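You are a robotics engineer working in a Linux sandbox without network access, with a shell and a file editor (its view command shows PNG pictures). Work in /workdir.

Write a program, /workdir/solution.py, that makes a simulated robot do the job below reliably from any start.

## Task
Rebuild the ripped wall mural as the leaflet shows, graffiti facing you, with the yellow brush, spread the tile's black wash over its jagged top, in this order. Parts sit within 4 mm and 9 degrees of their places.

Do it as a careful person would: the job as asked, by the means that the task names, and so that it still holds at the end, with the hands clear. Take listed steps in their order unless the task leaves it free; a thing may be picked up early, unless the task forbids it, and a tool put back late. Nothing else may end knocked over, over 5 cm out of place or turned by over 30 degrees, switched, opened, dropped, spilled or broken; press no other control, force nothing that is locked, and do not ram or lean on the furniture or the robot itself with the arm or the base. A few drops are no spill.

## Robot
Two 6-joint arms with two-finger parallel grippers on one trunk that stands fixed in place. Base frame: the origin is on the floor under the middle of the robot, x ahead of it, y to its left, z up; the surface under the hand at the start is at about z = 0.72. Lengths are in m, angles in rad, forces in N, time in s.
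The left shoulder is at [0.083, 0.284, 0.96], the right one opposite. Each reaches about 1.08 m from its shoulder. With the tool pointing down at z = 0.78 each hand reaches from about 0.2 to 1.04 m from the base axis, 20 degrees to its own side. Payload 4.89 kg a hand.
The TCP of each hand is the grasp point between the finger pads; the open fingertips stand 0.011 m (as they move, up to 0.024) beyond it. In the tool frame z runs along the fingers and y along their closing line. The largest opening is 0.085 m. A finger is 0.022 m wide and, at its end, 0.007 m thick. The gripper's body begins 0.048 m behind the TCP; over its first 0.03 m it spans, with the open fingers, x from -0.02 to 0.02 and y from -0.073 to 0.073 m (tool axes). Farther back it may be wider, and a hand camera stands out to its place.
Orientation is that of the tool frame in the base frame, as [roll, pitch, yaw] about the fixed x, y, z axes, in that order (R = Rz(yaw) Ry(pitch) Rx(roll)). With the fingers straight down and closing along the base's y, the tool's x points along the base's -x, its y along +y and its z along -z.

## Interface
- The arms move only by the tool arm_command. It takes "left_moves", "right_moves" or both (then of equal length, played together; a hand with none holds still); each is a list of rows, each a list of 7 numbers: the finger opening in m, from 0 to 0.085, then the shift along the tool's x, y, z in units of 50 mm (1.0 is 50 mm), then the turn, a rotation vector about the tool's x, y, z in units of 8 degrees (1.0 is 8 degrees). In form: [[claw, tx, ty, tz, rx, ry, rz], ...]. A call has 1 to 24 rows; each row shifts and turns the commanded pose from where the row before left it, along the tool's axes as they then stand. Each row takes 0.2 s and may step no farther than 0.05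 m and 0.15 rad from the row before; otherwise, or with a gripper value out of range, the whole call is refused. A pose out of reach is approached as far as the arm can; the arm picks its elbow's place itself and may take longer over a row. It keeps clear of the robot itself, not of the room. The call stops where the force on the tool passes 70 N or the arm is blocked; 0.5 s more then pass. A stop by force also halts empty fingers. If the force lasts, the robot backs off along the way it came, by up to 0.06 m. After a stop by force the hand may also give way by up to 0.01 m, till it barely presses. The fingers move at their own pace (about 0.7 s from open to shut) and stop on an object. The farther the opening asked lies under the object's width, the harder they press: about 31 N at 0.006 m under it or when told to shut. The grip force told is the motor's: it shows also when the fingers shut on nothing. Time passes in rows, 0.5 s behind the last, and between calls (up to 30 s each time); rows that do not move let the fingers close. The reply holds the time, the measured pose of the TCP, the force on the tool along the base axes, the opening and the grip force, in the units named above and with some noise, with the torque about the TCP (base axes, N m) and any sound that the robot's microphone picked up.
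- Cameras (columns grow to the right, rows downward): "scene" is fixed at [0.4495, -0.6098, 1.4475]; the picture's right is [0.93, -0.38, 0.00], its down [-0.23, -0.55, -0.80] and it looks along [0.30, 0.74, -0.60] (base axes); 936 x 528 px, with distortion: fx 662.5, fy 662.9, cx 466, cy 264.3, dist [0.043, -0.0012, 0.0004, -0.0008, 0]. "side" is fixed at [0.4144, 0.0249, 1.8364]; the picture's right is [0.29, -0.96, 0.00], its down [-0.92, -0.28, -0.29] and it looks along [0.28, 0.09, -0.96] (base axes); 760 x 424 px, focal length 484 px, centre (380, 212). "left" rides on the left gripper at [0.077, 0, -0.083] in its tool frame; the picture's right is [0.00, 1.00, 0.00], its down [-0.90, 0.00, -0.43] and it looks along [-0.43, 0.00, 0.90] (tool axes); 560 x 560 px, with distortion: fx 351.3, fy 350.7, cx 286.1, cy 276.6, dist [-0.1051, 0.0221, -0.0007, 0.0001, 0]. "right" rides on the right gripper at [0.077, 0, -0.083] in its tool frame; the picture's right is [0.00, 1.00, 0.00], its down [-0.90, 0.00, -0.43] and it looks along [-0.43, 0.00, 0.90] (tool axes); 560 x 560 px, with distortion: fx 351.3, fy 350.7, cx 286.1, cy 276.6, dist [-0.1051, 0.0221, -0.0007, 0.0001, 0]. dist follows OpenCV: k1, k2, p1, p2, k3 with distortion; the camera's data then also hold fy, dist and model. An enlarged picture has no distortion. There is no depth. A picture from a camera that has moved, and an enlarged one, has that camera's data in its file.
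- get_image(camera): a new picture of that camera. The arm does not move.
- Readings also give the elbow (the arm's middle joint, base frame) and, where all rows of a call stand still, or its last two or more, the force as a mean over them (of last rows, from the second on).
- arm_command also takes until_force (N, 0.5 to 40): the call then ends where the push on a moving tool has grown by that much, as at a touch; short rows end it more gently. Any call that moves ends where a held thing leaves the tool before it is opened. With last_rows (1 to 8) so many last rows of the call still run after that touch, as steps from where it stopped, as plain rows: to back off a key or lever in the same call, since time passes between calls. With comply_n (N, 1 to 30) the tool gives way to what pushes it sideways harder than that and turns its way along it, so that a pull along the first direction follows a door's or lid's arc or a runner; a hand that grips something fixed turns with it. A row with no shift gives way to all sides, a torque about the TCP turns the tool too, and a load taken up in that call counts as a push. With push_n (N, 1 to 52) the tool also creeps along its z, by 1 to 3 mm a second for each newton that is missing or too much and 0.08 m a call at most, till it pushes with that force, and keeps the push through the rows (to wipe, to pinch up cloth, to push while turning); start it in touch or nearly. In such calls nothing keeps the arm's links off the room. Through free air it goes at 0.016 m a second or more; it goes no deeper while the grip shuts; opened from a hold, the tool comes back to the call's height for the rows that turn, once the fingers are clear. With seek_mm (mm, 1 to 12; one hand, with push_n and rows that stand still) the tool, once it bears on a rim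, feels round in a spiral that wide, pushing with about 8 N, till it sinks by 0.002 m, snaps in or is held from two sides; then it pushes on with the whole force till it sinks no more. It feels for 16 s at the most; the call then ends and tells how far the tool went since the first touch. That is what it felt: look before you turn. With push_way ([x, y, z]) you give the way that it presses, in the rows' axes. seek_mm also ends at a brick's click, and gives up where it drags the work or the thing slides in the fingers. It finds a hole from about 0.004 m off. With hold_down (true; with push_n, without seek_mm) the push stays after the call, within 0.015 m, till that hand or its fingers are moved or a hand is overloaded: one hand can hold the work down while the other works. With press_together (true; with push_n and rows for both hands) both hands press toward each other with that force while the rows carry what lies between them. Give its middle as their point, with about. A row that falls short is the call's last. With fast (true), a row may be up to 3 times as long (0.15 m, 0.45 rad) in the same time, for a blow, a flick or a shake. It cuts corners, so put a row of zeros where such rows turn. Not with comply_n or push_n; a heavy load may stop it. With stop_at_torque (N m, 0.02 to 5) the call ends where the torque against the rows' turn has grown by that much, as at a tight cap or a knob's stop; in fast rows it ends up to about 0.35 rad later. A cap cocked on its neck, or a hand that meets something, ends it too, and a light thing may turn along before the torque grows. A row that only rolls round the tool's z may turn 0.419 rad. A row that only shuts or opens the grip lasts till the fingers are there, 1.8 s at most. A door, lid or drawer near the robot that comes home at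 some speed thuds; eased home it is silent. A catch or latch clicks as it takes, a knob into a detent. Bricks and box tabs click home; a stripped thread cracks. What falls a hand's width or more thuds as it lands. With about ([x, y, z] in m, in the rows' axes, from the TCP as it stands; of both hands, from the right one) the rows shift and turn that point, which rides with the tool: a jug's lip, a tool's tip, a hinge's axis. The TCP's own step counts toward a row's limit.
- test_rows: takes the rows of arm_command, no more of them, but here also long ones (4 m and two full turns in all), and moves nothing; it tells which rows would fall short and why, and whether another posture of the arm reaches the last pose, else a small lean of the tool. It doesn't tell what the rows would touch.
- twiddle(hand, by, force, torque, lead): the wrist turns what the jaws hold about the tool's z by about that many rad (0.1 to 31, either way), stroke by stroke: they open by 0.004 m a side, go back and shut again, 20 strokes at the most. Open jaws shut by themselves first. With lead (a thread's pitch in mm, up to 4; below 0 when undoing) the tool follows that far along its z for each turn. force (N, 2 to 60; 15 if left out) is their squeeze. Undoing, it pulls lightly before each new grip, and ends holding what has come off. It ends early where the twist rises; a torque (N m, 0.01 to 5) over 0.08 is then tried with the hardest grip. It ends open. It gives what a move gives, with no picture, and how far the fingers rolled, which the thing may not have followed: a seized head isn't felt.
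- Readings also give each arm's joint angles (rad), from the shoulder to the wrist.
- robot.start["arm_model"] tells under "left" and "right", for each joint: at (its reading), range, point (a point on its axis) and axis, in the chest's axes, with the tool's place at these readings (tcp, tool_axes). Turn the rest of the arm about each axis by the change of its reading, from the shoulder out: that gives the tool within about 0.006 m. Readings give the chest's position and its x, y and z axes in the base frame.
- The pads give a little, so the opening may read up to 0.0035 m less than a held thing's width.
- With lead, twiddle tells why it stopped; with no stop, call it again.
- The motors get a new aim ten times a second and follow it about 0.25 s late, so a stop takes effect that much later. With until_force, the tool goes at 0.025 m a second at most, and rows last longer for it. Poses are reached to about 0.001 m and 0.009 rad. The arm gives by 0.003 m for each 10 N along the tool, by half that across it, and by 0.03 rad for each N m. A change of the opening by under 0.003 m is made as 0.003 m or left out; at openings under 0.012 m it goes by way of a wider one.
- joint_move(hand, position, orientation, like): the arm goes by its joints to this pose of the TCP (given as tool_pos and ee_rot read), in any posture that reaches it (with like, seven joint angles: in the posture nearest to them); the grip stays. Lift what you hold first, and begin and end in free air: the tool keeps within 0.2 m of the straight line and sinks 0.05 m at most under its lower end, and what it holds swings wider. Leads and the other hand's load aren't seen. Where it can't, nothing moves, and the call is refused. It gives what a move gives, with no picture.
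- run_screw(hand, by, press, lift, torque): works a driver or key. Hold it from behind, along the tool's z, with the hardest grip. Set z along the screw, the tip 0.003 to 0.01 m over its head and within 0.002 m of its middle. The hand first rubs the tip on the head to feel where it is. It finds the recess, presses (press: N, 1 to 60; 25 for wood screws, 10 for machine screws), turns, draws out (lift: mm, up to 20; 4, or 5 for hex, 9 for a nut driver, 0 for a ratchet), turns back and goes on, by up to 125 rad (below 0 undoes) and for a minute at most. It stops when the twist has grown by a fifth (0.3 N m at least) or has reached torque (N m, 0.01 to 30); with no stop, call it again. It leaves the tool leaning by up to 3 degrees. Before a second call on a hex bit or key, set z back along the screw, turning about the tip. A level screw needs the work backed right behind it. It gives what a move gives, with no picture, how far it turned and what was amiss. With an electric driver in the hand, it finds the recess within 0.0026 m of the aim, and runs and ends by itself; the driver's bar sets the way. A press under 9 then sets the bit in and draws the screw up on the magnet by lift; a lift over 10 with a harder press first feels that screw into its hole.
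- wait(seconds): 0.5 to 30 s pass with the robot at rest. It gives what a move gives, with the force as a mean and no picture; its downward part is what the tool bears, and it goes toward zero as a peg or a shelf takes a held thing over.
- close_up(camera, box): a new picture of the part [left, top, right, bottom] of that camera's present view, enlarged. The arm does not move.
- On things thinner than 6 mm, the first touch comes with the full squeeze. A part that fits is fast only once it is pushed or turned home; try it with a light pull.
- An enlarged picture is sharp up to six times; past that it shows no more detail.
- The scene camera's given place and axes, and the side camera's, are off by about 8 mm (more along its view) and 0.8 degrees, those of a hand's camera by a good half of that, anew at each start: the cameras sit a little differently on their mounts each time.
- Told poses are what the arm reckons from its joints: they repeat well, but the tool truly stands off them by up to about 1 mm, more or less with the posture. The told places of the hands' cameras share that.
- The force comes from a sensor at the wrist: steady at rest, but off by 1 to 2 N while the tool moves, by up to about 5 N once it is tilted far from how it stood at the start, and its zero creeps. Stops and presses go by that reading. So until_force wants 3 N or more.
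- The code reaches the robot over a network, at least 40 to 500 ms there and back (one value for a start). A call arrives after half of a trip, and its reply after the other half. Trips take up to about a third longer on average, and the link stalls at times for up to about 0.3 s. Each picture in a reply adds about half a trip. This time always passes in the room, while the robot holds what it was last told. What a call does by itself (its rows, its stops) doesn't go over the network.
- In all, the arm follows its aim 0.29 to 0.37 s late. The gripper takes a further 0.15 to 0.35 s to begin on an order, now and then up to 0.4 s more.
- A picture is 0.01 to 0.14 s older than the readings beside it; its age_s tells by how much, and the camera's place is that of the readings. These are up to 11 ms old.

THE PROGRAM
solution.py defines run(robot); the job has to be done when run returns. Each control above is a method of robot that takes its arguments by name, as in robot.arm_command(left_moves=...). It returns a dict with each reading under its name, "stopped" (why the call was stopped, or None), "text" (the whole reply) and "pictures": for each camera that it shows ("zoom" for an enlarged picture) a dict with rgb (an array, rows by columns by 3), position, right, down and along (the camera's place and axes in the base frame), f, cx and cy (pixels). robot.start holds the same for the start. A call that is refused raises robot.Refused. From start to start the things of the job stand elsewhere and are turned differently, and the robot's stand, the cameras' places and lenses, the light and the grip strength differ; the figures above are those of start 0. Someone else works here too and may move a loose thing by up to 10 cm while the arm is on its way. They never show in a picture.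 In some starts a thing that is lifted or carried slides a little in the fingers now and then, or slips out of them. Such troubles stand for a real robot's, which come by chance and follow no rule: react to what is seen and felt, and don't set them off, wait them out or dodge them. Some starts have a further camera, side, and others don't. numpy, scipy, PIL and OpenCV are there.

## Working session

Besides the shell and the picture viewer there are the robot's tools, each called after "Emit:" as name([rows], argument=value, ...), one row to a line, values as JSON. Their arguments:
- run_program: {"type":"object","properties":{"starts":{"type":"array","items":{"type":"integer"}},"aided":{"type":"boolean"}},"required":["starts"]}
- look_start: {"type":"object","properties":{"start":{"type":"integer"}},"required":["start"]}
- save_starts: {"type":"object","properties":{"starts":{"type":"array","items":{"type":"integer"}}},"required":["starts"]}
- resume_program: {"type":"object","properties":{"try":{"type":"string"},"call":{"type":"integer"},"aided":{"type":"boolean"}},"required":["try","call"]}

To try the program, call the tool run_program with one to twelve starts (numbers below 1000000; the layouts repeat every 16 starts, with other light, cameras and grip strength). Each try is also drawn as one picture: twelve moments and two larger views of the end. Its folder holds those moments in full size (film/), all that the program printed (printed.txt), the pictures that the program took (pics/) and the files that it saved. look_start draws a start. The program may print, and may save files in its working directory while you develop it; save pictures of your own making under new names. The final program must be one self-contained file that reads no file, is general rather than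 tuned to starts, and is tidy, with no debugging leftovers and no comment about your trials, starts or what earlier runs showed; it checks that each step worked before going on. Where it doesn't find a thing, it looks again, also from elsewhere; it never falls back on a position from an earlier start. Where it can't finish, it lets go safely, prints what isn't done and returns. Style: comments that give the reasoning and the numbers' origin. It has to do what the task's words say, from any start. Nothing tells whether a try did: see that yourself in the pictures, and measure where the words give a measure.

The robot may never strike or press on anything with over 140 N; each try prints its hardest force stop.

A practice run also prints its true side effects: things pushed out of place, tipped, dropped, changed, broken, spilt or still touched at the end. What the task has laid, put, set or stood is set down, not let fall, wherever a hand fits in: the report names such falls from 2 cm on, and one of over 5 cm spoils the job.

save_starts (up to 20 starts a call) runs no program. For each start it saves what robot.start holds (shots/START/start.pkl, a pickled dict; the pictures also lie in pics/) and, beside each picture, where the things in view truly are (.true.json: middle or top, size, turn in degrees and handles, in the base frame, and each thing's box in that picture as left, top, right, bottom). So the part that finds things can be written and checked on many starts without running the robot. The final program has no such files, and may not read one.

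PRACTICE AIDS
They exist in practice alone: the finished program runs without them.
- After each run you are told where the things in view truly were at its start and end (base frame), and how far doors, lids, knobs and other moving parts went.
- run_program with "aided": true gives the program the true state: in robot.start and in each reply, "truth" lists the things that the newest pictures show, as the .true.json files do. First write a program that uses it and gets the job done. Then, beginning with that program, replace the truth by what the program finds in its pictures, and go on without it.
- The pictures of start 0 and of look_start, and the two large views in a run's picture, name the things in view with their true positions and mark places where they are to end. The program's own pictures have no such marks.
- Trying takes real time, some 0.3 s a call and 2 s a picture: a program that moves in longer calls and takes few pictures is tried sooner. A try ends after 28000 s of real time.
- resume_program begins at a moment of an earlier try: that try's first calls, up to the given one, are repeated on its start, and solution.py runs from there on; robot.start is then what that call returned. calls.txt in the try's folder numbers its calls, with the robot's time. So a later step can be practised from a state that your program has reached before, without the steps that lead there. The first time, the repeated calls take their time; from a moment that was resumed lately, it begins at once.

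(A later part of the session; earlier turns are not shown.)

```bash
cd /workdir && cat dev/p6_grasp.py dev/p7_bench.py
```

```text
# ---------------------------------------------------------------- grasps

Grasps = namedtuple('Grasps', 'tools costs width')  # tool poses in the thing's frame; a cost of 5 is poor
Take = namedtuple('Take', 'cost hand tool width opening lift')
LIFT = 0.07  # clears the tallest piece (56 mm)
SAG = 12 * MM  # allowance for a thing that has slid in the fingers: half a pad


def pinch(turn, lean, point, width):
    """The tool pose that puts the pads' middle, 11 mm behind the fingertips, at the point."""
    return frame(turn, point) @ DOWN @ frame((0, lean, 0)) @ frame(at=(0, 0, 11 * MM - finger_reach(width)))


def corner_drop(lean):
    """How far the lowest corner of a leaning finger lies under the pad's middle."""
    return 11 * MM * (np.cos(lean) + abs(np.sin(lean)))


def upright_grasps(piece, by_ends=False, stretched=False):
    """From above, by the faces or by a short piece's ends. Deep, central and steep grasps cost least, as the
    piece slides least in them; but the rods rise past the lowest pieces into the palm unless the hand leans
    or holds them high.

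    Stretched grasps lean farther, and tilt the pads against the faces by 8 degrees. That gains 4 cm of reach,
    and a piece that is set down so tilted rocks back onto its foot, since it tips only at 30 degrees."""
    xs = np.arange(-30, 31, 6) * MM if piece.long else (0,)
    leans = np.arange(-40, 61 if stretched else 41, 10) * DEG
    turns = [frame((tilt * DEG, 0, 0)) @ frame((0, 0, (side + 90 * by_ends) * DEG))
             for tilt in ((-8, 8) if stretched else (0,)) for side in (0, 180)]
    width, found = piece.size[0] if by_ends else THICK, []
    for x, depth in product(xs, np.arange(-2, 15, 2) * MM):
        z = piece.level_at(x + np.linspace(-11, 11, 5) * MM).mean() - depth
        for turn, lean in product(turns, leans):
            if z - corner_drop(lean) > 3 * MM:  # a negative lean lowers the camera, which then sees less
                cost = max(lean, -2 * lean) / (30 * DEG) + abs(x) / (25 * MM) + (14 * MM - depth) / (10 * MM)
                found.append((pinch(turn[:3, :3], lean, (x, 0, z), width), cost))
    return Grasps(*map(np.array, zip(*found)), width)


def turning_grasps(piece, axis, x):
    """From all round one closing line, about which a fallen piece can be turned. The line runs along one of
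    the piece's axes, x beside its middle."""
    middle, width = piece.middle + (x, 0, 0), THICK
    if axis != 1:
        points = piece.rim.points
        under_pads = points[np.abs(points[:, 2 - axis] - middle[2 - axis]) < 11 * MM, axis]
        width = np.ptp(under_pads)
        middle[axis] = under_pads.min() + width / 2
    turn, palm, found = frame(np.array([(0, 0, 90), (0, 0, 0), (90, 0, 0)])[axis] * DEG), finger_boxes(width)[0], []
    for side, lean, back in product((0, np.pi), np.arange(0, 360, 10) * DEG, np.arange(0, 37, 4) * MM):
        tool = pinch((turn @ frame((0, 0, side)))[:3, :3], lean, middle, width) @ frame(at=(0, 0, -back))
        pads = apply(tool, (0, 0, finger_reach(width) - 11 * MM))
        free = box_gaps((tool @ palm.pose)[None, None], palm.half[None], [piece.box(np.eye(4))])[0]
        if free > 5 * MM and (np.abs(pads - piece.middle) < piece.size / 2 - 3 * MM).all():
            found.append((tool, back / (20 * MM)))
    return Grasps(*map(np.array, zip(*found)), width)


def turns_to_upright(piece, pose):
    """How many quarter turns in the fingers it takes to stand the piece up."""
    if abs(pose[2, 1]) > 0.7:
        return 2 if piece.long else 1
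    return 0 if pose[2, 2] > 0.9 else 2 if pose[2, 2] < -0.7 else 1


HANDLE_WIDTH = 13.3 * MM
# For painting, the hand leans back along the brush on its rest, between the posts, so that the bristles lie
# before the camera and the brush can later stand upright with the hand clear of the wall.
BRUSH_LEAN = 42 * DEG
PAINTING_GRASPS = Grasps(np.array([pinch((0, 0, np.pi), BRUSH_LEAN, (x * MM, 0, MM), HANDLE_WIDTH) for x in (15, 8)]),
                         np.array([0.0, 1.0]), HANDLE_WIDTH)
# From the bare table only the fingers' ends get round it. These places miss the rest's posts; there the brush
# is 9 to 15 mm thick.
GATHERING_GRASPS = Grasps(*map(np.array, zip(*[
    (pinch((0, 0, side), lean, (x, 0, corner_drop(lean) - 5 * MM), 11 * MM), abs(lean) / 0.3 + abs(x) / 0.02)
    for side, lean, x in product((0, np.pi), np.arange(-20, 21, 10) * DEG, np.array([-80, -40, -20, 0, 18, 60]) * MM)
])), 11 * MM)


def takes(hands, thing, pose, grasps, obstacles, further_costs=None):
    """Ways to take the thing from this pose, the cheapest first and one for each hand and attitude.
    The hand comes and leaves straight from above, or else along its fingers; in a tight place it opens less."""
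    tools, box, best = pose @ grasps.tools, thing.box(pose), {}
    steep = tools[:, 2, 2] < -0.45
    grazing = 12 * np.maximum(0, -0.65 - tools[:, 2, 0])  # leaning 40 degrees its way, the camera hardly sees the top
    along = tools[:, :3, 2] / np.minimum(tools[:, 2:3, 2], -0.45)
    for hand, slanted, narrow in product(hands, (False, True), (False, True)):
        lifts = LIFT * (along if slanted else np.tile(UP, (len(tools), 1)))
        opening = grasps.width + ROOM / (1 + narrow)
        costs = grasps.costs + grazing + 0.3 * slanted + 1.5 * narrow + (further_costs[hand] if further_costs else 0)
        usable = np.flatnonzero(steep & np.isfinite(costs) & hand.reaches(tools) & hand.reaches(moved(tools, lifts)))
        # The table's height is known well, so a quarter of the gap to other things will do there.
        gaps = 4 * hand.clearance(tools[usable], [TABLE_BOX], grasps.width)
        for part in (0, 0.3, 0.65, 1):
            by = lifts[usable] * part
            gaps = np.minimum(gaps, hand.clearance(moved(tools[usable], by), obstacles, opening))
            if part and slanted:
                dragged = moved(np.tile(box.pose, (len(by), 1, 1)), by)
                gaps = np.minimum(gaps, box_gaps(dragged[:, None], box.half[None], obstacles))
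        for i, gap in zip(usable[gaps > 2 * MM], gaps[gaps > 2 * MM]):
            cost = costs[i] + max(0, 10 * MM - gap) / (4 * MM)
            take = Take(cost, hand, grasps.tools[i], grasps.width, opening, lifts[i])
            if kind(take) not in best or cost < best[kind(take)].cost:
                best[kind(take)] = take
    return sorted(best.values(), key=lambda take: take.cost)


def kind(take):
    return take.hand.side, *(take.tool[:3, :3] * 100).round().astype(int).ravel()


def load_of(thing, held):
    """The room that a held thing needs, in the tool frame."""
    box = thing.box(held)
    return Box(box.pose, box.half + SAG)


def entry_heights(piece):
    """How high over its seat the piece is when each of its holes meets its rod's tip."""
    tips = np.interp(piece.holes + piece.seat[0, 3], RODS[:, 0], RODS[:, 2])
    return tips - piece.seat[2, 3] - piece.level_at(piece.holes, -1)


def over_rods(piece):
    """A height over its seat at which the piece can be carried across its rods."""
    return entry_heights(piece).max() + SAG + 16 * MM


# ---------------------------------------------------------------- the bench

# Beside the shoulders and over everything on the table; there an arm is out of the other's way.
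PARKED = {'left': moved(DOWN, (0.42, 0.42, 1.08)), 'right': moved(DOWN, (0.42, -0.5, 1.08))}
ALIKE = 0.5  # a piece's own graffiti correlates with the leaflet's by over 0.6, anything else by under 0.35


class Bench:
    """What is known of the table, and the looking that keeps it up to date."""

    def __init__(self, robot):
        self.hands = [Hand(robot, side) for side in ('left', 'right')]
        self.base = None  # the plate's pose
        self.home = None  # the pose of the brush on its rest
        self.where = {}  # poses of the things found
        self.built = []
        self.unsure = set()  # pieces known by their outline alone
        self.lost = {}  # things that may have fallen over or been moved, with the places to look for them
        self.front = 0.4  # the table's near edge
        self.clutter = [span_box(np.eye(4), (self.front, 2), (-2, 2), (TABLE, TABLE + 0.25))]  # till it is seen
        self.fixtures = []  # the clutter as first seen with all things accounted for
        self.surveys = 0

    def lose(self, thing, *poses):
        self.where.pop(thing, None)
        self.lost[thing] = [np.r_[pose[:2, 3], TABLE + 0.03] for pose in poses] or self.lost.get(thing, [])

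    def known(self, but=None):
        boxes = [thing.box(pose) for thing, pose in self.where.items() if thing is not but]
        if self.base is not None:
            boxes.append(Box(moved(self.base, -UP * PLATE_SIZE[2] / 2), PLATE_SIZE / 2))
            boxes += [span_box(self.base, (x - 2 * MM, x + 2 * MM), (-2 * MM, 2 * MM), (0, z)) for x, _, z in RODS]
        if self.home is not None:
            boxes += [Box(self.home @ box.pose, box.half) for box in REST]
        return boxes

    def obstacles(self, but=None):
        return self.known(but) + self.clutter

    def gap(self, thing, pose, obstacles):
        box = thing.box(pose)
        return box_gaps(box.pose[None, None], box.half[None], obstacles)[0]

    # -- getting about

    def park(self, hand):
        parked = PARKED[hand.side]
        if norm(hand.pose[:3, 3] - parked[:3, 3]) > 0.01 and not hand.travel(parked, self.obstacles()):
            raise Trouble(f'the {hand.side} hand has no clear way back')

    def go(self, hand, goal, but=None):
        """One arm works at a time."""
        self.park(next(other for other in self.hands if other is not hand))
        if not hand.travel(goal, self.obstacles(but)):
            raise Trouble(f'the {hand.side} hand has no clear way')

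    def view(self, eyes, target, size, hands=None, yaw=None):
        """A close-up of the target from the first of the eyes that a camera gets to, or None.
        The hand that is out already is asked first."""
        obstacles = self.obstacles()
        hands = hands or sorted(self.hands, key=lambda hand: -hand.pose[0, 3])
        for eye, hand in product(eyes, hands):
            spread = min(0.35 * size, 0.3 * norm(np.subtract(eye, target)))
            poses = hand.viewpoints(np.array(eye), target + spread * np.r_[np.eye(3)[:2], -np.eye(3)[:2]], obstacles)
            if yaw is not None:
                poses = sorted(poses, key=lambda pose: abs(wrap(heading(pose @ DOWN) - yaw)))
            for pose in poses[:3]:
                if hand.route(hand.aim, pose, obstacles, hand.opening) is not None:
                    self.go(hand, pose)
                    return hand.look(target, size)
        return None

    def view_face(self, piece, pose, slopes):
        """A close-up of the graffiti from 0.27 m, looking down by one of the slopes (degrees)."""
        out, side = -pose[:3, 1], np.cross(UP, pose[:3, 1])
        if out[2] < -0.5:
            return None
        target = apply(pose, piece.middle) + out * THICK / 2
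        eyes = [target + 0.27 * (out * np.cos(slope * DEG) + UP * np.sin(slope * DEG)) + side * shift
                for shift in (0, 0.1, -0.1) for slope in slopes]
        return self.view(eyes, target, piece.size[0] + 0.06)

    def views_round(self, target, size, height):
        """Close-ups from above and from four sides."""
        ring = np.array([(0, 0, 1), (-0.3, -0.3, 1), (0.2, -0.3, 1), (0.2, 0.3, 1), (-0.3, 0.3, 1)]) * height
        return [view for eye in target + ring
                if (view := self.view(eye - np.outer((0, 0.05, 0.1), (1, 0, 0)), target, size))]

    # -- the plate

    def find_plate(self):
        for hand, y in zip(self.hands * 2, (0.15, -0.15, 0.35, 0.05)):
            view = self.view([(0.62, y, 1.2)], np.array([0.82, y, TABLE]), 0.9, [hand])
            if view is None:
                continue
            area = (0.55, 1.05), (y - 0.32, y + 0.32)
            for score, spot in rectangles([view], area, PLATE_SIZE[:2], TABLE + PLATE_SIZE[2], 4 * MM)[:1]:
                if score > 0.6:  # the plate scores about 0.8, chance edges under 0.5
                    pose = settle([view], oblong(*PLATE_SIZE[:2]), spot)[0]
                    # The graffiti is to face the robot.
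                    self.base = pose if pose[0, 1] > 0 else pose @ frame((0, 0, np.pi))
                    self.clutter = unseen_clutter(self.base, self.front)
                    if self.calibrate():
                        return
        raise Trouble('the plate with the rods was not found')

    def calibrate(self):
        """Each camera looks at the plate's screws from far and near, turned different ways. That tells the
        errors of its mount apart from each other and from the plate's place."""
        views = []
        for hand, end in zip(self.hands, (-1, 1)):
            middle, pair = (apply(self.base, (end * x, 0, 0)) for x in (0, SCREWS[-1, 0]))
            looks = [((0, -0.13, 0.34), middle, 0.3, 0), ((0.04, -0.04, 0.36), middle, 0.3, -90),
                     ((0.12, -0.06, 0.25), pair, 0.13, 90), ((0.16, -0.02, 0.22), pair, 0.13, -135),
                     ((0.13, -0.1, 0.22), pair, 0.13, 0)]
            for eye, target, size, yaw in looks:
                eyes = apply(self.base, np.multiply(eye, (end, 1, 1)) + np.outer((0, 0.04), (0, -1, 1)))
                views.append(self.view(eyes, target, size, [hand], -end * yaw * DEG))
        for reach in (18 * MM, 3 * MM):
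            sightings = [(view, *screw) for view in views if view for screw in screws_in(view, self.base, reach)]
            if min(sum(view.hand is hand for view, _, _ in sightings) for hand in self.hands) < 6:
                return False
            self.base, misfit = adjust(self.base, sightings, self.hands)
        return misfit < 0.9 * MM  # three times what a screw is placed to

    # -- the loose things

    def survey(self):
        """Look the table over from ten places, each time from slightly different ones, and find every loose thing."""
        self.clutter = self.clutter + unseen_clutter(self.base, self.front)[:1]
        nudge = 0.04 * np.array([np.sin(2 * self.surveys), np.sin(4 * self.surveys), 0])
        self.surveys += 1
        views = []
        for i, left in enumerate((-0.42, -0.21, 0, 0.21, 0.42)):
            for ahead in (-0.11, 0.13)[::(-1) ** i]:
                target = self.base[:3, 3] + (ahead, left, 0) + nudge
                eye = self.base[:3, 3] + (0.75 * ahead - 0.11, min(0.85 * left, 0.3), 0.41) + nudge
                views.append(self.view(eye - np.outer((0, 0.06, 0.12), (1, 0, 0)), target, 0.44,
                                       self.hands[::1 if left > -0.1 else -1]))
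        views = [view for view in views if view]
        area = self.base[0, 3] + np.array([-0.3, 0.34]), self.base[1, 3] + np.array([-0.55, 0.58])
        for thing, pose in list(self.where.items()):
            if thing not in self.built:
                self.where[thing] = None if thing in self.unsure else find_again(views, thing, pose)
                if self.where[thing] is None:
                    self.lose(thing, pose)
        if TILE not in self.where and (pose := tile_in(views, area)) is not None:
            self.where[TILE] = pose
        if BRUSH not in self.where and (pose := brush_in(views, area)) is not None:
            self.measure_brush(pose)
        if BRUSH in self.where and not self.brush_at_home():
            boards = rectangles(views, area, 2 * REST[0].half[:2], TABLE + 2 * REST[0].half[2])[:20]
            self.note_rest(views, [spot @ inv(REST[0].pose) for _, spot in boards])
        self.identify(views, area)
        self.clutter, self.front = clutter(views, self.known(), self.base)
        if not self.fixtures and len(self.where) == len(PIECES) + 2:
            self.fixtures = self.clutter

    def measure_brush(self, pose):
        """Two looks from either side agree only at its true height, which tells whether it lies on its rest."""
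        target, side = pose[:3, 3], np.cross(UP, pose[:3, 0])
        eyes = target + UP * 0.3 - np.outer((0, 0.05, 0.1), (1, 0, 0))
        pair = [view for y in (-0.08, 0.08) if (view := self.view(eyes + y * side, target, 0.24))]
        pose, fit = max((settle_brush(pair, flat(*pose[:2, 3], z, heading(pose)))
                         for z in ON_REST - np.array([0, 8, 16]) * MM), key=lambda f: f[1])
        if fit > 0.6:
            self.where[BRUSH] = pose
            self.note_rest(pair, [pose])

    def note_rest(self, views, spots):
        """The rest is loose too, so it is placed by its own rim, which fits by over 0.6; other edges stay under 0.5.
        Its ends look alike, so it keeps the direction it had, which at first is the brush's."""
        pose, fit = max((settle(views, REST_RIM, flat(*spot[:2, 3], ON_REST, heading(spot)), shaded=True)
                         for spot in spots), key=lambda f: f[1], default=(None, 0))
        if fit > 0.55:
            before = self.where[BRUSH] if self.home is None else self.home
            self.home = pose if pose[:3, 0] @ before[:3, 0] > 0 else pose @ flat(2 * REST[0].pose[0, 3], 0, 0, np.pi)

    def brush_at_home(self):
        """Between the posts the brush has 3 mm of play to either side, which turns it by under 4 degrees."""
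        if BRUSH not in self.where or self.home is None:
            return False
        off = inv(self.home) @ self.where[BRUSH]
        return norm(off[:3, 3]) < 8 * MM and angle(off) < 5 * DEG

    def identify(self, views, area):
        """Outlines tell where a piece might be; its graffiti tells which piece it is and which way it faces."""
        missing = [piece for piece in PIECES if piece not in self.where]
        hunches = [(fit, piece, pose) for piece in missing
                   for fit, pose in guesses(views, piece, piece.rests[:None if piece in self.lost else 1], area)]
        hunches.sort(key=lambda hunch: -hunch[0])
        likely = [piece.box(pose) for fit, piece, pose in hunches if fit > 0.6]
        self.clutter = clutter(views, self.known() + likely, self.base)[0] + unseen_clutter(self.base, self.front)[:1]

        def still_open(hunches):
            return ((fit, piece, pose) for fit, piece, pose in hunches
                    if piece not in self.where and self.gap(piece, pose, self.known()) > -4 * MM)

        closer, unseen = [], []
        for _, piece, pose in still_open(hunches):
            if best_likeness(views, piece, pose) > ALIKE:
                self.where[piece] = pose
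        for fit, piece, pose in still_open(hunches):
            if fit > 0.55 and best_likeness(closer, piece, pose) <= ALIKE:
                view = self.view_face(piece, pose, (60, 70))  # steeply, over its neighbours
                closer += [view] if view else []
                unseen += [] if view else [(fit, piece, pose)]
            if best_likeness(closer, piece, pose) > ALIKE:
                self.where[piece] = pose
        # A face that no camera gets to see is looked at once the piece has been set down anew.
        self.unsure = set(missing) - set(self.where)
        for piece in missing:
            for place in self.lost.get(piece, ()):
                if piece not in self.where:
                    self.search(piece, place)
        for fit, piece, pose in still_open(unseen + hunches):
            if fit > 0.65 and self.gap(piece, pose, self.fixtures) > -4 * MM:
                self.where[piece] = pose
        for _, piece, pose in islice(still_open(hunches), 2):
            self.search(piece, apply(pose, piece.middle))

    def search(self, piece, place):
        """Look from all round for a fallen piece, which may lean on something or lie on the plate: first widely,
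        then closely at what fits best."""
        for size, height, reach, needed in ((0.34, 0.36, 0.14, 0.55), (0.2, 0.28, 0.02, 0.62)):
            fit, pose = leaning_guess(self.views_round(place, size, height), piece, place, reach,
                                      self.known() + self.fixtures)
            if fit < needed:
                return
            place = apply(pose, piece.middle)
        self.where[piece] = pose

    def height_on_rods(self, piece):
        """How far over its seat the piece's graffiti shows; None if it is not on its rods."""
        seat = self.base @ piece.seat
        view = self.view_face(piece, seat, (35, 45, 55))
        if view is None:
            raise Trouble('no camera gets to see the wall')
        match, height = max((likeness(view, piece, seat @ frame(at=(x, 0, z))) or 0, z)
                            for x in np.arange(-3, 3.1, 1.5) * MM for z in np.arange(-4, 40) * MM)
        return height if match > ALIKE else None
```

```bash
cd /workdir && cat dev/p8_paint.py; sed -n 1,230p dev/p9_job.py
```

```text
# ---------------------------------------------------------------- the wash

class Painter:
    """Brushes the wash onto the jagged top, with the brush upright and the hand leaning towards the robot."""

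    TOP = PIECES[-1]
    TIP = BRUSH.high * (1, 0, 0)
    LANES = np.array([0, -10, 10]) * MM  # the tuft is 16 mm wide, the wall 34 mm
    # From the high end to the low, as uphill strokes drag twice as hard. One row each: at 5 mm a second
    # the push keeps up with the bumps.
    STROKE = np.arange(-54, 57) * MM
    PUSH = 3.0  # newtons: the least that the wrist tells reliably

    def __init__(self, bench):
        self.bench = bench
        self.hand = self.held = None  # the brush's pose in that hand's tool frame
        self.dry = None
        self.strokes = 0
        self.done = False

    @property
    def seat(self):
        return self.bench.base @ self.TOP.seat

    @property
    def tip(self):
        return apply(self.hand.pose @ self.held, self.TIP)

    def plumb(self, point):
        """The brush's pose with its tip on the point. The pads close along the wall. So they bear the strokes'
        drag flat on, and the brush could turn between them only across the wall, where little pulls."""
        return flat(*point, heading(self.bench.base) - np.pi / 2) @ frame((0, np.pi / 2, 0)) @ frame(at=-self.TIP)

    def bring_tip(self, point):
        self.bench.go(self.hand, self.plumb(point) @ inv(self.held))

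    def touch(self, point):
        """Lower the tip onto a point. Returns whether something is there, and the upward force read in free air."""
        self.hand.slide(point + UP * SAG - self.tip, 5 * MM, until_force=6)
        zero = self.hand.force[2]
        touched = not self.hand.slide(-UP * 2 * SAG, MM, until_force=self.PUSH)
        if not self.hand.holds():
            raise Trouble('the brush slipped out')
        return touched, zero

    def brightness(self):
        """Of a grid of places on the top, against the wall's front, which cancels the camera's exposure."""
        self.bring_tip(apply(self.seat, (0, -0.035, self.TOP.high[2] + 0.07)))
        view = self.hand.look(apply(self.seat, self.TOP.middle), 0.17)
        # Seen from the front at a slant, the rough top's first few millimetres can't be told from the face below.
        xs, ys = np.arange(-54, 57, 3) * MM, np.arange(-10, 15, 2) * MM
        top = view.sample(apply(self.seat, grid(xs, ys, self.TOP.level_at(xs))))
        return top[..., 0] - np.nanmedian(view.sample(apply(self.seat, self.TOP.cells)[None])[..., 0])

    def note_tip(self, tip):
        """Take it that the brush has slid and turned between the pads till its tip is here."""
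        tip = apply(inv(self.hand.pose), tip) * (1, 0, 1)
        axis = tip - (0, 0, finger_reach(HANDLE_WIDTH) - 11 * MM)
        turn = frame(np.cross(self.held[:3, 0], axis / norm(axis)))[:3, :3] @ self.held[:3, :3]
        self.held[:] = frame(turn, tip - turn @ self.TIP)  # in place: it is also set down by this pose

    def dip(self):
        """Load the brush. It creeps in the fingers as it works; the camera's bearing of its tip and the
        height of the touch tell how far."""
        hand, tile = self.hand, self.bench.where[TILE]
        self.bring_tip(tile[:3, 3] + (-0.03, 0, 0.1))
        tile = find_again([hand.look(tile[:3, 3], 0.17)], TILE, tile, near=True)
        if tile is None:
            raise Trouble('the tile is not where it was seen')
        self.bench.where[TILE] = tile
        view = hand.look(self.tip, 0.08)
        end = bristles_end(view, hand.pose, self.tip)
        way = UP if end is None else end - view.eye
        if end is not None:
            self.note_tip(end)
        if not self.touch(tile[:3, 3])[0]:
            raise Trouble('the brush did not touch the wash')
        self.note_tip(self.tip + way * (tile[2, 3] - self.tip[2]) / way[2])
        hand.rise(0.06)

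    def stroke(self, y):
        """Draw the brush along a lane; give that up if its tip sinks under the top, and so has run off its edge."""
        hand, xs = self.hand, self.STROKE
        path = apply(self.seat, np.c_[xs, y + 0 * xs, self.TOP.level_at(xs)])
        self.bring_tip(path[0] + UP * 0.03)
        on_top, zero = self.touch(path[0])
        push = max(1.0, self.PUSH + zero)  # the push goes by the reading, which is not zero in free air
        for first in range(0, len(path) - 1, 22):
            if on_top:
                part = path[first:first + 23]
                hand.aim = frame(hand.aim[:3, :3], hand.pose[:3, 3])
                hand.play([moved(hand.aim, point - part[0]) for point in part[1:]],
                          push_n=float(push), push_way=(-hand.aim[2, :3]).tolist())
                on_top = not hand.reply['stopped'] and self.tip[2] > part[-1, 2] - 8 * MM
        if on_top:
            self.touch(path[-1] + (path[-1] - path[-2]))  # going downhill the tuft trails, and leaves the end bare
        hand.rise(0.035)
        if not hand.holds():
            raise Trouble('the brush slipped out')
        return on_top

    def wash(self, hand, held):
        """Dip and brush, every lane twice and then on till the top shows dark all over."""
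        self.hand, self.held, taken = hand, held, held.copy()
        while not self.done:
            self.dip()
            # Beyond this the hand would come too near the table when the brush is laid back.
            if angle(inv(taken) @ held) > 10 * DEG or abs((inv(taken) @ held)[0, 3]) > 0.02:
                raise Trouble('the brush has shifted in the fingers')
            if self.dry is None:
                self.dry = self.brightness()
            self.stroke(self.LANES[self.strokes % 3])
            self.strokes += 1
            if self.strokes % 3 == 0:
                # The wash halves the plaster's brightness, which is 0.7 as a logarithm; cracks hardly change.
                covered = np.mean(self.dry - self.brightness() > 0.3)
                self.done = self.strokes >= 6 and covered > (0.95 if self.strokes < 12 else 0.85)
                if self.strokes >= 12 and not self.done:
                    raise Trouble('the wash does not cover the top')


# ---------------------------------------------------------------- the job

# Where to try a piece on its rods (mm along and across the wall): a hole leaves its rod about 1 mm all round.
SEARCH = np.array([(0, 0), (1.3, 0), (-1.3, 0), (0, 1.2), (0, -1.2), (1.3, 1.2), (-1.3, 1.2), (1.3, -1.2),
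                   (-1.3, -1.2), (2.6, 0), (-2.6, 0), (2.6, 1.2), (-2.6, -1.2), (2.6, -1.2), (-2.6, 1.2),
                   (3.9, 0), (-3.9, 0), (0, 2.4), (0, -2.4)]) * MM
NARROW = 14 * MM  # the opening for pushing: it lets a rod pass between the fingers


class Job(Bench):
    def __init__(self, robot):
        super().__init__(robot)
        self.failures = Counter()  # of each kind of grasp or push on the present thing, so that another is tried
        self.painter = Painter(self)

    # -- choosing a way

    def seat_costs(self, hand, piece, grasps):
        """For each grasp, how tight it is to slide the piece down and to let it go; inf if impossible."""
        tools, costs = self.base @ piece.seat @ grasps.tools, np.full(len(grasps.tools), np.inf)
        usable = hand.reaches(tools) & hand.reaches(moved(tools, UP * over_rods(piece)))
        gaps = np.min([hand.clearance(moved(tools[usable], UP * z), self.obstacles(piece), opening)
                       for z in (0, 0.015, 0.04) for opening in (THICK, THICK + ROOM)], 0)
        costs[usable] = np.where(gaps > 1.9 * MM, np.maximum(0, 5 * MM - gaps) / (10 * MM), np.inf)
        return costs

    def takes(self, thing, pose, grasps, further_costs=None):
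        found = takes(self.hands, thing, pose, grasps, self.obstacles(thing), further_costs)
        return sorted((take._replace(cost=take.cost + self.failures[kind(take)]) for take in found),
                      key=lambda take: take.cost)

    def can_carry(self, thing, take, goal):
        """Whether there is a clear way to the thing, and with it to the goal."""
        hand, over = take.hand, moved(self.where[thing] @ take.tool, take.lift)
        load = load_of(thing, inv(take.tool))
        return (hand.route(over, goal @ take.tool, self.obstacles(thing), take.width, load) is not None
                and hand.route(hand.aim, over, self.obstacles(), take.opening) is not None)

    def stopovers(self, piece, grasps, rests, spared=()):
        """Ways to set the piece down on a free spot before or beside the plate, in one of the rests and
        outside the spared boxes, as (take, pose), near spots first."""
        obstacles, pose = self.obstacles(piece), self.where[piece]
        spots = [self.base @ flat(x, y, -PLATE_SIZE[2], yaw * DEG) for x in np.arange(-0.32, 0.33, 0.04)
                 for y in np.arange(-0.2, -0.03, 0.03) for yaw in (0, 30, -30, 90, -90, 180)]
        spots.sort(key=lambda spot: norm(spot[:3, 3] - pose[:3, 3]) + 0.05 * angle(inv(self.base) @ spot))
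        rests = [moved(rest, -apply(rest, piece.middle) * (1, 1, 0)) for rest in rests]
        poses = np.array([spot @ rest for rest in rests for spot in spots])
        boxes = poses @ frame(at=piece.middle)
        poses = poses[(box_gaps(boxes[:, None], piece.size[None] / 2, [*obstacles, *spared]) > 0.022)
                      & (bounds(boxes, piece.size / 2)[0][:, 0] > self.front + 0.03)
                      & (norm(poses[:, :2, 3] - pose[:2, 3], axis=1) > 0.03)]
        for take in self.takes(piece, pose, grasps):
            hand, tools = take.hand, poses @ take.tool
            fits = (tools[:, 2, 2] < -0.45) & hand.reaches(tools) & hand.reaches(moved(tools, UP * LIFT))
            fits[fits] = hand.clearance(tools[fits], [TABLE_BOX], take.width) > MM
            fits[fits] = hand.clearance(tools[fits], obstacles, take.width + ROOM) > 0.01
            for spot in poses[fits][:24:3]:
                if self.can_carry(piece, take, moved(spot, UP * LIFT)):
                    yield take, spot

    def shifts(self, piece, spared=()):
        """Stopovers that leave a standing piece upright and a fallen one nearer to that, or at least no farther."""
        pose = self.where[piece]
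        turns = turns_to_upright(piece, pose)
        if turns:
            better = [rest for rest in piece.rests if turns_to_upright(piece, rest) < turns]
            same = [max(piece.rests, key=lambda rest: rest[2, :3] @ pose[2, :3])]
            # A long piece's length is more than the fingers open; they close across it, if need be near an end.
            lines = product((0, -0.3, 0.3), (1, 2)) if piece.long else product((0,), (1, 0, 2))
            choices = ((turning_grasps(piece, axis, x * piece.size[0]), rests)
                       for rests, (x, axis) in product((better, same), lines) if abs(pose[2, axis]) < 0.75)
        else:
            choices = ((upright_grasps(piece, by_ends, stretched), piece.rests[:1])
                       for stretched in (False, True) for by_ends in {False, not piece.long})
        for grasps, rests in choices:
            yield from islice(self.stopovers(piece, grasps, rests, spared), 40)

    @contextmanager
    def supposing(self, poses):
        """Plan as if these things stood so; None takes one away."""
        real = self.where
        self.where = {thing: pose for thing, pose in {**real, **poses}.items() if pose is not None}
        yield
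        self.where = real

    def next_move(self, piece):
        """(take, pose) or None; no pose means onto its rods. A stopover is made where it allows a much better grasp."""
        pose, grasps = self.where[piece], upright_grasps(piece)
        if turns_to_upright(piece, pose) or piece in self.unsure:
            return next(self.shifts(piece), None)
        seat_costs = {hand: self.seat_costs(hand, piece, grasps) for hand in self.hands}
        over = moved(self.base @ piece.seat, UP * over_rods(piece))
        direct = next(((take, None) for take in self.takes(piece, pose, grasps, seat_costs)
                       if self.can_carry(piece, take, over)), None)
        if direct and direct[0].cost < 5:
            return direct
        return next(((take, spot) for take, spot in self.shifts(piece)
                     if any(then.cost < 4.5 for then in self.takes(piece, spot, grasps, seat_costs))), direct)

    def plan(self, piece):
        """What to move next for the sake of this piece, as (piece, take, pose): itself or one that is in the way.
        None if nothing helps."""
        if move := self.next_move(piece):
            return piece, *move

        def distance(other):
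            return norm(self.where[other][:3, 3] - self.where[piece][:3, 3])

        def stuck_without(*others):
            with self.supposing(dict.fromkeys(others)):
                return self.next_move(piece) is None

        # The open hand is 0.15 m wide, so a piece farther off than that can't be in its way.
        others = [other for other in PIECES if other in self.where and other not in (piece, *self.built)]
        near = sorted((other for other in others if distance(other) < 0.15), key=distance)
        if near and not stuck_without(*near):
            for other in sorted(near, key=stuck_without):
                if move := next(self.shifts(other, [Box(self.where[piece], np.full(3, 0.075))]), None):
                    return other, *move
        return None

    # -- taking and setting down

    def close_in(self, thing, take):
        """Bring the open fingers round the thing; returns its pose as seen from just above."""
        hand, pose = take.hand, self.where[thing]
        hand.opening = take.opening
        self.go(hand, moved(pose @ take.tool, take.lift))

        def seen(pose):
            return find_again([hand.look(apply(pose, thing.middle), thing.size[0] + 0.04)], thing, pose, near=True)

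        # It may be moved at any time, so look from above and again from below. If the hand's shadow
        # spoils the second look but the first holds once more, the thing is there.
        for last in (False, True):
            pose = seen(pose)
            if pose is None:
                break
            there = (hand.play(blend(hand.aim, moved(pose @ take.tool, take.lift * 0.75)))
                     and hand.slide_to(pose @ take.tool, 5 * MM, until_force=6))
            if there and (last or seen(pose) is not None):
                return pose
            hand.slide_to(moved(pose @ take.tool, take.lift))
        raise Trouble(f'the {thing.name} is not where it was seen')

    @contextmanager
    def holding(self, thing, take):
        """Take the thing up; gives the pose it came from and its pose in the tool frame. If it is still in the
        hand when trouble ends the block, it is set back."""
        hand = take.hand
        self.failures[kind(take)] += 1
        pose = self.close_in(thing, take)
        # Closing centres the thing between the pads and lines it up with them; in their plane it stays put.
        held = inv(take.tool)
        held[[0, 2], 3] = (inv(hand.pose) @ pose)[[0, 2], 3]
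        self.lose(thing, pose)
        try:
            hand.load = load_of(thing, held)
            if thing is BRUSH:
                hand.grip(take.width - 7 * MM)  # the full grip, or the strokes would turn it in the fingers
            else:
                hand.close_on(take.width)
                hand.slide(take.lift / LIFT * 4 * MM)  # off the table, a piece held askew lines up and gets loose
                hand.close_on(take.width)
            if not (hand.holds() and hand.slide_to(moved(pose @ inv(held), take.lift)) and hand.holds()):
                raise Trouble(f'the {thing.name} did not come up')
            yield pose, held
        except Trouble as trouble:
            hand.grip(hand.opening)
            if not hand.holds():
                hand.load = None
                self.lose(thing, hand.pose, pose)
                raise Trouble(f'the {thing.name} is not in the fingers any more') from trouble
            hand.rise(max(0, SAFE_HEIGHT - hand.pose[2, 3]))
            self.set_down(hand, pose @ inv(held), take.lift)
            raise
        self.failures.clear()

    def set_down(self, hand, tool, lift=UP * LIFT):
        self.go(hand, moved(tool, lift))
        slow = lift / LIFT * (SAG + 3 * MM)
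        if hand.slide(slow - lift, 5 * MM, until_force=6):
            hand.slide(-1.6 * slow, 1.5 * MM, until_force=4)
        if not hand.holds():
            raise Trouble('the fingers are empty')
        hand.release()
        hand.slide_to(moved(tool, lift))

    def pusher(self, thing, by):
        """(hand, from, to): tool poses between which the fingertips push the thing along, or None."""
        way, points = by / norm(by), corners(thing.box(self.where[thing]))
        rear, parts = points[np.argsort(points @ way)[:4]], np.linspace(0, 1, 9)
        # The fingers come down 45 mm behind it, as their links stand out 40 mm. Their tips stand out 15 mm.
        behind = rear.mean(0) + way * ((rear[0] - rear.mean(0)) @ way - 45 * MM)
        for aside, hand, lean, side in product(np.array([0, 4, -4, 7, -7, 10, -10]) * MM, self.hands,
                                               np.array([0, 10, -10, 25, -25, 40, -40]) * DEG,
                                               np.arctan2(way[1], way[0]) + np.array([1, -1, 0, 2]) * np.pi / 2):
            point = behind + np.cross(UP, way) * aside
            point[2] = max(point[2], points[:, 2].min() + corner_drop(lean) + 3 * MM)
            tool = pinch((0, 0, side), lean, point, NARROW)
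            down, along = (np.array([moved(tool, whole * part) for part in parts])
                           for whole in (UP * 0.1, by + way * 30 * MM))
            if (hand.reaches(np.r_[down, along]).all()
                    and hand.clearance(down, self.obstacles(), NARROW).min() > 2 * MM
                    and hand.clearance(along, self.obstacles(thing) + [TABLE_BOX], NARROW).min() > 2 * MM):
                return hand, tool, along[-1]
        return None

    def shove(self, thing, next_move):
        """Push a thing that leaves the fingers no room to where it does, by the shortest clear way."""
        pose, obstacles = self.where[thing], self.obstacles(thing)
        tight = min(0, self.gap(thing, pose, obstacles)) - 3 * MM
        turns = np.r_[heading(pose), heading(pose) + np.pi, heading(self.base) + np.arange(8) * np.pi / 4]
        for length, (i, turn) in product((0.04, 0.08, 0.13), enumerate(turns)):
            by = length * frame((0, 0, turn))[:3, 0]
            gap = min(self.gap(thing, moved(pose, by * part), obstacles) for part in np.linspace(0, 1, 14))
            free = gap >= tight and pose[0, 3] + by[0] > self.front + 0.07 and not self.failures[length, i]
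            if not (free and (push := self.pusher(thing, by))):
                continue
            with self.supposing({thing: moved(pose, by)}):
                if next_move(thing) is None:
                    continue
            self.failures[length, i] += 1
            hand, start, end = push
            hand.opening = NARROW
            self.go(hand, moved(start, UP * 0.1))
            if hand.slide_to(start, 5 * MM, until_force=6):
                hand.slide_to(end, 3 * MM, until_force=8)  # a free thing slides under 1 N
```

```bash
cd /workdir && sed -n 231,420p dev/p9_job.py; cat dev/build.py dev/spy.py dev/ex_brush.py dev/ex_drop.py
```

```text
                hand.slide(-by / length * 30 * MM)
            hand.rise(0.1)
            self.lose(thing, moved(pose, by))
            return

    def retreat(self):
        """Let go of whatever is still held, on what lies under it, and lift the hands clear."""
        for hand in self.hands:
            if hand.load is not None and hand.holds():
                hand.slide(UP * (TABLE - hand.pose[2, 3]), 3 * MM, until_force=4)
                hand.release()
            hand.load = None
            if hand.pose[2, 3] < SAFE_HEIGHT:
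                hand.rise(SAFE_HEIGHT - hand.pose[2, 3])

    # -- building

    def mount(self, hand, piece, held):
        """Thread the held piece onto its rods by touch, slide it home and let go."""
        seat, entries = self.base @ piece.seat, entry_heights(piece)
        self.go(hand, moved(seat, UP * over_rods(piece)) @ inv(held))
        free = hand.force

        def way_to(x, y, z):
            return apply(seat, (x, y, z)) - (hand.pose @ held)[:3, 3]

        def go_to_height(z, step, **options):
            done = hand.slide(UP * way_to(0, 0, z)[2], step, **options)
            if not hand.holds():
                raise Trouble(f'the {piece.name} slipped out')
            return done

        for x, y in SEARCH:
            hand.slide(way_to(x, y, entries.max() + SAG + 2 * MM), 3 * MM)
            if go_to_height(entries.min() - 7 * MM, 1.5 * MM, until_force=6):
                break
            go_to_height(entries.max() + SAG + 2 * MM, 0.01)
        else:
            raise Trouble(f'the {piece.name} does not go onto its rods')
        for _ in range(5):
            if go_to_height(min(SAG + 3 * MM, entries.min() - 7 * MM), 5 * MM, until_force=10):
                break
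            hand.slide((hand.force - free) * (1, 1, 0) * 0.15 * MM)  # the arm gives 0.15 mm a newton sideways
        else:
            raise Trouble(f'the {piece.name} binds on its rods')
        go_to_height(-5 * MM, MM, until_force=5)
        hand.release()
        hand.rise(way_to(0, 0, over_rods(piece))[2])

    def press(self, piece, height):
        """Push down a piece that has stayed high, with the fingertips on its top, astride the rods."""
        seat, obstacles = self.base @ piece.seat, self.obstacles(piece)
        for hand, lean, side in product(self.hands, np.array([0, 20, 40]) * DEG, (0, np.pi)):
            tool = seat @ pinch((0, 0, side), lean, (0, 0, piece.level_at(0) + corner_drop(lean)), NARROW)
            ends = np.array([tool, moved(tool, UP * (height + 0.03))])
            if hand.reaches(ends).all() and hand.clearance(ends, obstacles, NARROW).min() > 3 * MM:
                hand.opening = NARROW
                self.go(hand, moved(ends[1], UP * 0.04))
                hand.slide(-UP * (height + 0.075), 2 * MM, until_force=15)
                hand.rise(height + 0.07)
                return

    def check_seat(self, piece):
        """Whether the piece sits on its rods, after pressing it home if need be. The picture tells its height
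        within 3 mm, and the task allows 4 mm."""
        height = self.height_on_rods(piece)
        for _ in range(2):
            if height is not None and height > 3.5 * MM:
                self.where[piece] = moved(self.base @ piece.seat, UP * height)
                self.press(piece, height)
                height = self.height_on_rods(piece)
        if height is None or height > 7 * MM:
            return False
        self.where[piece] = self.base @ piece.seat
        self.built.append(piece)
        return True

    def build(self, piece):
        """One move towards having the piece on its rods."""
        if piece not in self.where:
            if self.check_seat(piece):  # it may have dropped onto them
                return
            self.lose(piece)
            raise Trouble(f'the {piece.name} was not found')
        move = self.plan(piece)
        if move is None:
            self.shove(piece, self.next_move)
            raise Trouble(f'no hand got at the {piece.name}')
        piece, take, spot = move
        with self.holding(piece, take) as (_, held):
            if spot is None:
                self.mount(take.hand, piece, held)
            else:
                self.set_down(take.hand, spot @ inv(held))
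        self.where[piece] = self.base @ piece.seat if spot is None else spot
        if spot is None:
            if not self.check_seat(piece):
                self.lose(piece, self.where[piece])
                raise Trouble(f'the {piece.name} does not show on its rods')
            return
        view = self.view_face(piece, spot, (60, 70))
        pose = find_again([view], piece, spot) if view else None
        if pose is None or best_likeness([view], piece, pose) <= ALIKE:
            self.lose(piece, spot)
            raise Trouble(f'the {piece.name} does not show where it was set down')
        self.where[piece] = pose
        self.unsure.discard(piece)

    # -- painting

    def gathering(self, brush):
        """A take with which the brush gets onto its rest, or None."""
        return next((take for take in self.takes(brush, self.where[brush], GATHERING_GRASPS)
                     if take.hand.reaches((self.home @ take.tool)[None])[0]
                     and self.can_carry(brush, take, moved(self.home, UP * LIFT))), None)

    def paint(self):
        """One move towards having the top washed and the brush back on its rest."""
        if BRUSH not in self.where or self.home is None or TILE not in self.where and not self.painter.done:
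            raise Trouble('the brush, its rest or the tile was not found')
        take = None
        if self.brush_at_home() and not self.painter.done:
            over = self.painter.plumb(apply(self.where[TILE], UP * 0.1))
            take = next((take for take in self.takes(BRUSH, self.where[BRUSH], PAINTING_GRASPS)
                         if self.can_carry(BRUSH, take, over)), None)
        if take:
            with self.holding(BRUSH, take) as (pose, held):
                self.painter.wash(take.hand, held)
                self.set_down(take.hand, pose @ inv(held), take.lift)
        elif take := self.gathering(BRUSH):
            with self.holding(BRUSH, take) as (_, held):
                self.set_down(take.hand, self.home @ inv(held))
        else:
            self.shove(BRUSH, self.gathering)
            raise Trouble('no hand got at the brush')
        self.measure_brush(self.home)
        if not self.brush_at_home():
            raise Trouble('the brush does not show on its rest')

    # -- the whole

    def persist(self, step, done):
        """Repeat a step till it is done. After trouble things may have moved, so the table is looked over anew."""
        stale = not self.surveys
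        for _ in range(14):
            try:
                if stale:
                    self.survey()
                step()
                stale = False
            except Trouble as trouble:
                print(f'{trouble}; looking again')
                self.retreat()
                stale = True
            if done():
                return
        raise Trouble('fourteen attempts were not enough')

    def work(self):
        self.find_plate()
        for piece in PIECES:
            self.persist(lambda: self.build(piece), lambda: piece in self.built)
        self.persist(self.paint, lambda: self.painter.done and self.brush_at_home())


def run(robot):
    job = Job(robot)
    try:
        job.work()
        print('The mural is rebuilt and its top is washed.')
    except Trouble as trouble:
        left = [f'mounting the {piece.name}' for piece in PIECES if piece not in job.built]
        left.append('laying the brush back' if job.painter.done else 'the wash')
        print(f'Gave up, as {trouble}. Not done: {", ".join(left)}.')
        with suppress(Trouble):
            job.retreat()
    for hand in job.hands:
        with suppress(Trouble):
            job.park(hand)
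import glob,sys
s=''.join(open(f).read() for f in sorted(glob.glob('/workdir/dev/p[0-9]_*.py')))
for x in sys.argv[1:]: s+=open(f'/workdir/dev/{x}.py').read()
compile(s,'solution.py','exec'); open('/workdir/solution.py','w').write(s); print(len(s.split('\n')),'lines')


# ======== development spy
import json, time, traceback
TN={'blue piece':'blue wall piece','green piece':'green wall piece','red piece':'red wall piece','purple piece':'purple wall piece','yellow piece':'yellow wall piece','small piece':'small wall piece','jagged top':'jagged wall top','tile':'wash tile','brush':'yellow brush'}
TOFF={'blue piece':1.4,'green piece':-2,'red piece':-.4,'purple piece':0,'yellow piece':-.5,'small piece':-1,'jagged top':1.4}
class Spy:
    def __init__(s,r): s.r=r; s.start=r.start; s.Refused=r.Refused; s.n=0; s.truth={}; s.log=[]; s.calls=[]; s.stack=[]; s.take(r.start); s.t=0
    def take(s,rep):
        for t in rep.get('truth') or []: s.truth[t['name']]=t
    def __getattr__(s,k):
        def f(**kw):
            rep=getattr(s.r,k)(**kw); s.n+=1; s.take(rep); s.t=rep.get('t',s.t)
            s.calls.append(dict(n=s.n,k=k,tag=' '.join(s.stack),kw=kw,rep={a:(np.array(b).tolist() if not isinstance(b,(str,type(None),dict)) else b) for a,b in rep.items() if a not in ('pictures','truth','arm_model')}))
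            if k=='close_up':
                h=[h for h in JOB.hands if h.side==kw['camera']][0]
                s.log.append(dict(n=s.n,tag=' '.join(s.stack[-3:]),hand=kw['camera'],truth=rep.get('truth'),tool=h.pose.tolist(),width=h.width,mount=h.mount_error.tolist(),base=None if JOB.base is None else JOB.base.tolist()))
            if rep.get('stopped') and 'as was asked' not in rep['stopped']: print('   STOP',s.n,s.stack,rep['stopped'][:110])
            if 'heard' in rep.get('text',''): print('   ',s.n,s.stack,[l for l in rep['text'].split('\n') if 'heard' in l])
            return rep
        return f
def terr(thing,pose):
    t=SPY.truth.get(TN[thing.name])
    if t is None or pose is None: return None
    if t['tilt']>5: return 'tilt %d/%d d %s'%(t['tilt'],np.arccos(np.clip(pose[2,2],-1,1))/DEG,((t['centre']-apply(pose,thing.middle))*1000).round())
    T=flat(*t['centre'],t['yaw']*DEG+(np.pi if thing.name=='jagged top' else 0))
    if thing.name in TOFF: T=T@frame(at=(-TOFF[thing.name]*MM,0,-t['size'][2]/2))
    d=inv(T)@pose
    return '[%.1f %.1f %.1f|%.1f]'%(*d[:3,3]*1000,heading(d)/DEG)
def watch(cls,name,after=None):
    f=getattr(cls,name)
    def g(self,*a,**k):
        SPY.stack.append(name+''.join(':'+x.name.split()[0] for x in a[:1] if isinstance(x,Thing))); n0=SPY.n; c0=time.process_time()
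        try: r=f(self,*a,**k)
        finally: SPY.stack.pop()
        if after: after(self,a,r,SPY.n-n0,time.process_time()-c0)
        return r
    setattr(cls,name,g)
def P(*a): print('%d|%.0fs'%(SPY.n,SPY.t),*a)
watch(Bench,'find_plate'); watch(Bench,'view_face'); watch(Bench,'identify'); watch(Job,'build'); watch(Job,'paint'); watch(Job,'press',lambda s,a,r,n,c:P('PRESS',a[0].name,a[1]))
watch(Job,'shove',lambda s,a,r,n,c:P('SHOVE',a[0].name,n)); watch(Bench,'search',lambda s,a,r,n,c:P('SEARCH',a[0].name,a[1][:2].round(3),n,'cpu %.0f'%c,terr(a[0],s.where.get(a[0])))); watch(Job,'set_down'); watch(Painter,'stroke',lambda s,a,r,n,c:r or P('STROKE FAILED',a[0])); watch(Job,'retreat')
watch(Bench,'calibrate',lambda s,a,r,n,c:P('cal',r,s.base[:2,3].round(4),round(heading(s.base)/DEG,2),[(h.mount_error[:3,3]*1000).round(1).tolist() for h in s.hands],n,'cpu %.0f'%c))
watch(Bench,'survey',lambda s,a,r,n,c:P('survey',n,'cpu %.0f'%c,len(s.clutter),' '.join(t.name.split()[0]+('?' if t in s.unsure else '')+str(terr(t,s.where.get(t))) for t in PIECES+[TILE,BRUSH] if t not in s.built)))
watch(Bench,'measure_brush',lambda s,a,r,n,c:P('brush',terr(BRUSH,s.where.get(BRUSH)),'off home',BRUSH in s.where and s.home is not None and ((inv(s.home)@s.where[BRUSH])[:3,3]*1000).round(1)) if 'paint' in SPY.stack else None)
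LINE=[]
watch(Job,'plan',lambda s,a,r,n,c:r and (LINE.clear(),LINE.append('%s %s c%.1f lean%.0f%s'%(r[0].name.split()[0],r[1].hand.side[0],r[1].cost,np.arcsin(np.clip((s.where[r[0]]@r[1].tool)[2,0],-1,1))/DEG,'' if r[2] is None else ' FERRY %s w%.0f'%(r[2][:2,3].round(2),r[1].width*1000))),P(*LINE) if r[2] is not None else None))
watch(Job,'close_in',lambda s,a,r,n,c:LINE.append('hover %s n%d'%(terr(a[0],r),n)))
watch(Job,'mount',lambda s,a,r,n,c:LINE.append('mount n%d'%n))
watch(Bench,'height_on_rods',lambda s,a,r,n,c:(P(*LINE,'| h',None if r is None else round(r*1000),terr(a[0],s.base@a[0].seat)),LINE.clear()))
watch(Painter,'dip',lambda s,a,r,n,c:print('tip',(apply(s.held,s.TIP)*1000).round(1)[::2],end=' '))
watch(Painter,'brightness',lambda s,a,r,n,c:P('cover',None if s.dry is None else np.mean(s.dry-r>0.3).round(3)))
_lg=leaning_guess
def leaning_guess(views,piece,centre,reach,obstacles):
    r=_lg(views,piece,centre,reach,obstacles); print('  lg',len(views),'%.2f'%r[0],terr(piece,r[1])); return r
_vr=Bench.views_round
def vr(self,target,size,height):
    SPY.stack.append('%s:%s:%.3f:%.3f'%('wide' if size>0.3 else 'near',SPY.stack[-1].split(':')[1],*target[:2]))
    try: return _vr(self,target,size,height)
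    finally: SPY.stack.pop()
Bench.views_round=vr
_init=Job.__init__
def init(self,robot):
    global JOB; JOB=self; _init(self,robot)
Job.__init__=init
_run=run
def run(robot):
    global SPY; SPY=Spy(robot)
    try: _run(SPY); P('end')
    finally: json.dump(SPY.log,open('log.json','w')); json.dump(SPY.calls,open('calls.json','w'),default=str)


# ==== experiment: press every piece once; let the brush go on its way
rng=np.random.default_rng(int(time.time()*1000)%2**31); PRESSED=set(); NB=[0]
_h=Bench.height_on_rods
def hor(self,piece):
    h=_h(self,piece)
    if False: PRESSED.add(piece); return 0.005
    return h
Bench.height_on_rods=hor
def wash(self,hand,held):
    self.hand,self.held=hand,held; b=self.bench; NB[0]+=1
    if NB[0]>5: self.done=True; return
    goal=self.plumb(apply(self.seat,(0,-0.035,self.TOP.high[2]+0.07)))@inv(held)
    way=hand.route(hand.aim,goal,b.obstacles(),hand.opening,hand.load)
    f=[0.1,0.25,0.18,0.35,0.05][NB[0]-1]; n=int(f*len(way))
    if n: hand.play(way[:n])
    hand.grip(hand.width+0.012); SPY.wait(seconds=1); hand.opening=HANDLE_WIDTH-0.007
    SPY.get_image(camera='scene'); t=SPY.truth[TN['brush']]
    P('DROP brush',f,(hand.pose@held)[:3,3].round(3),'->',t['centre'],t['yaw'],t['tilt'],t['foot_top_z'])
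    raise Trouble('dropped')
Painter.wash=wash
_persist=Job.persist
def work(self):
    self.find_plate()
    for piece in PIECES: self.persist(lambda: self.build(piece), lambda: piece in self.built)
    for i in range(1,7):
        self.persist(self.paint, lambda: NB[0]>=i and self.brush_at_home())
Job.work=work
watch(Job,'gathering',lambda s,a,r,n,c:'shove' in ' '.join(SPY.stack) or P('GATHER',r and (r.hand.side,round(r.cost,1),r.tool[:3,3].round(3))))


# ==== experiment: let pieces go near the plate
rng=np.random.default_rng(int(time.time()*1000)%2**31); DROPS=Counter(); PER=1
_mount=Job.mount
def mount(self,hand,piece,held):
    if DROPS[piece]>=PER: return _mount(self,hand,piece,held)
    DROPS[piece]+=1
    goal=moved(self.base@piece.seat,UP*over_rods(piece))@inv(held)
    a=rng.uniform(-np.pi*0.7,np.pi*0.7); d=rng.uniform(0.02,0.11)
    at=moved(goal,(-d*np.cos(a),d*np.sin(a),0))
    if not (hand.reaches(at[None])[0] and hand.clearance(at[None],self.obstacles(),THICK,hand.load)[0]>0): at=moved(goal,(-d,0,0))
    self.go(hand,at); hand.opening=hand.width+0.02
    hand.slide((goal-at)[:3,3]*0.5,0.01); hand.load=None
    SPY.robot_truth=SPY.get_image(camera='scene'); t=SPY.truth[TN[piece.name]]
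    P('DROP',piece.name,(apply(inv(self.base),(hand.pose@held)[:3,3])*1000).round(),'->',(apply(inv(self.base),t['centre'])*1000).round(),t['yaw'],t['tilt'],t['foot_top_z'])
    raise Trouble('dropped')
Job.mount=mount
def work(self):
    self.find_plate()
    for piece in PIECES: self.persist(lambda: self.build(piece), lambda: piece in self.built)
Job.work=work
```

```bash
cd /workdir && python3 dev/build.py spy
```

```text
1932 lines
```

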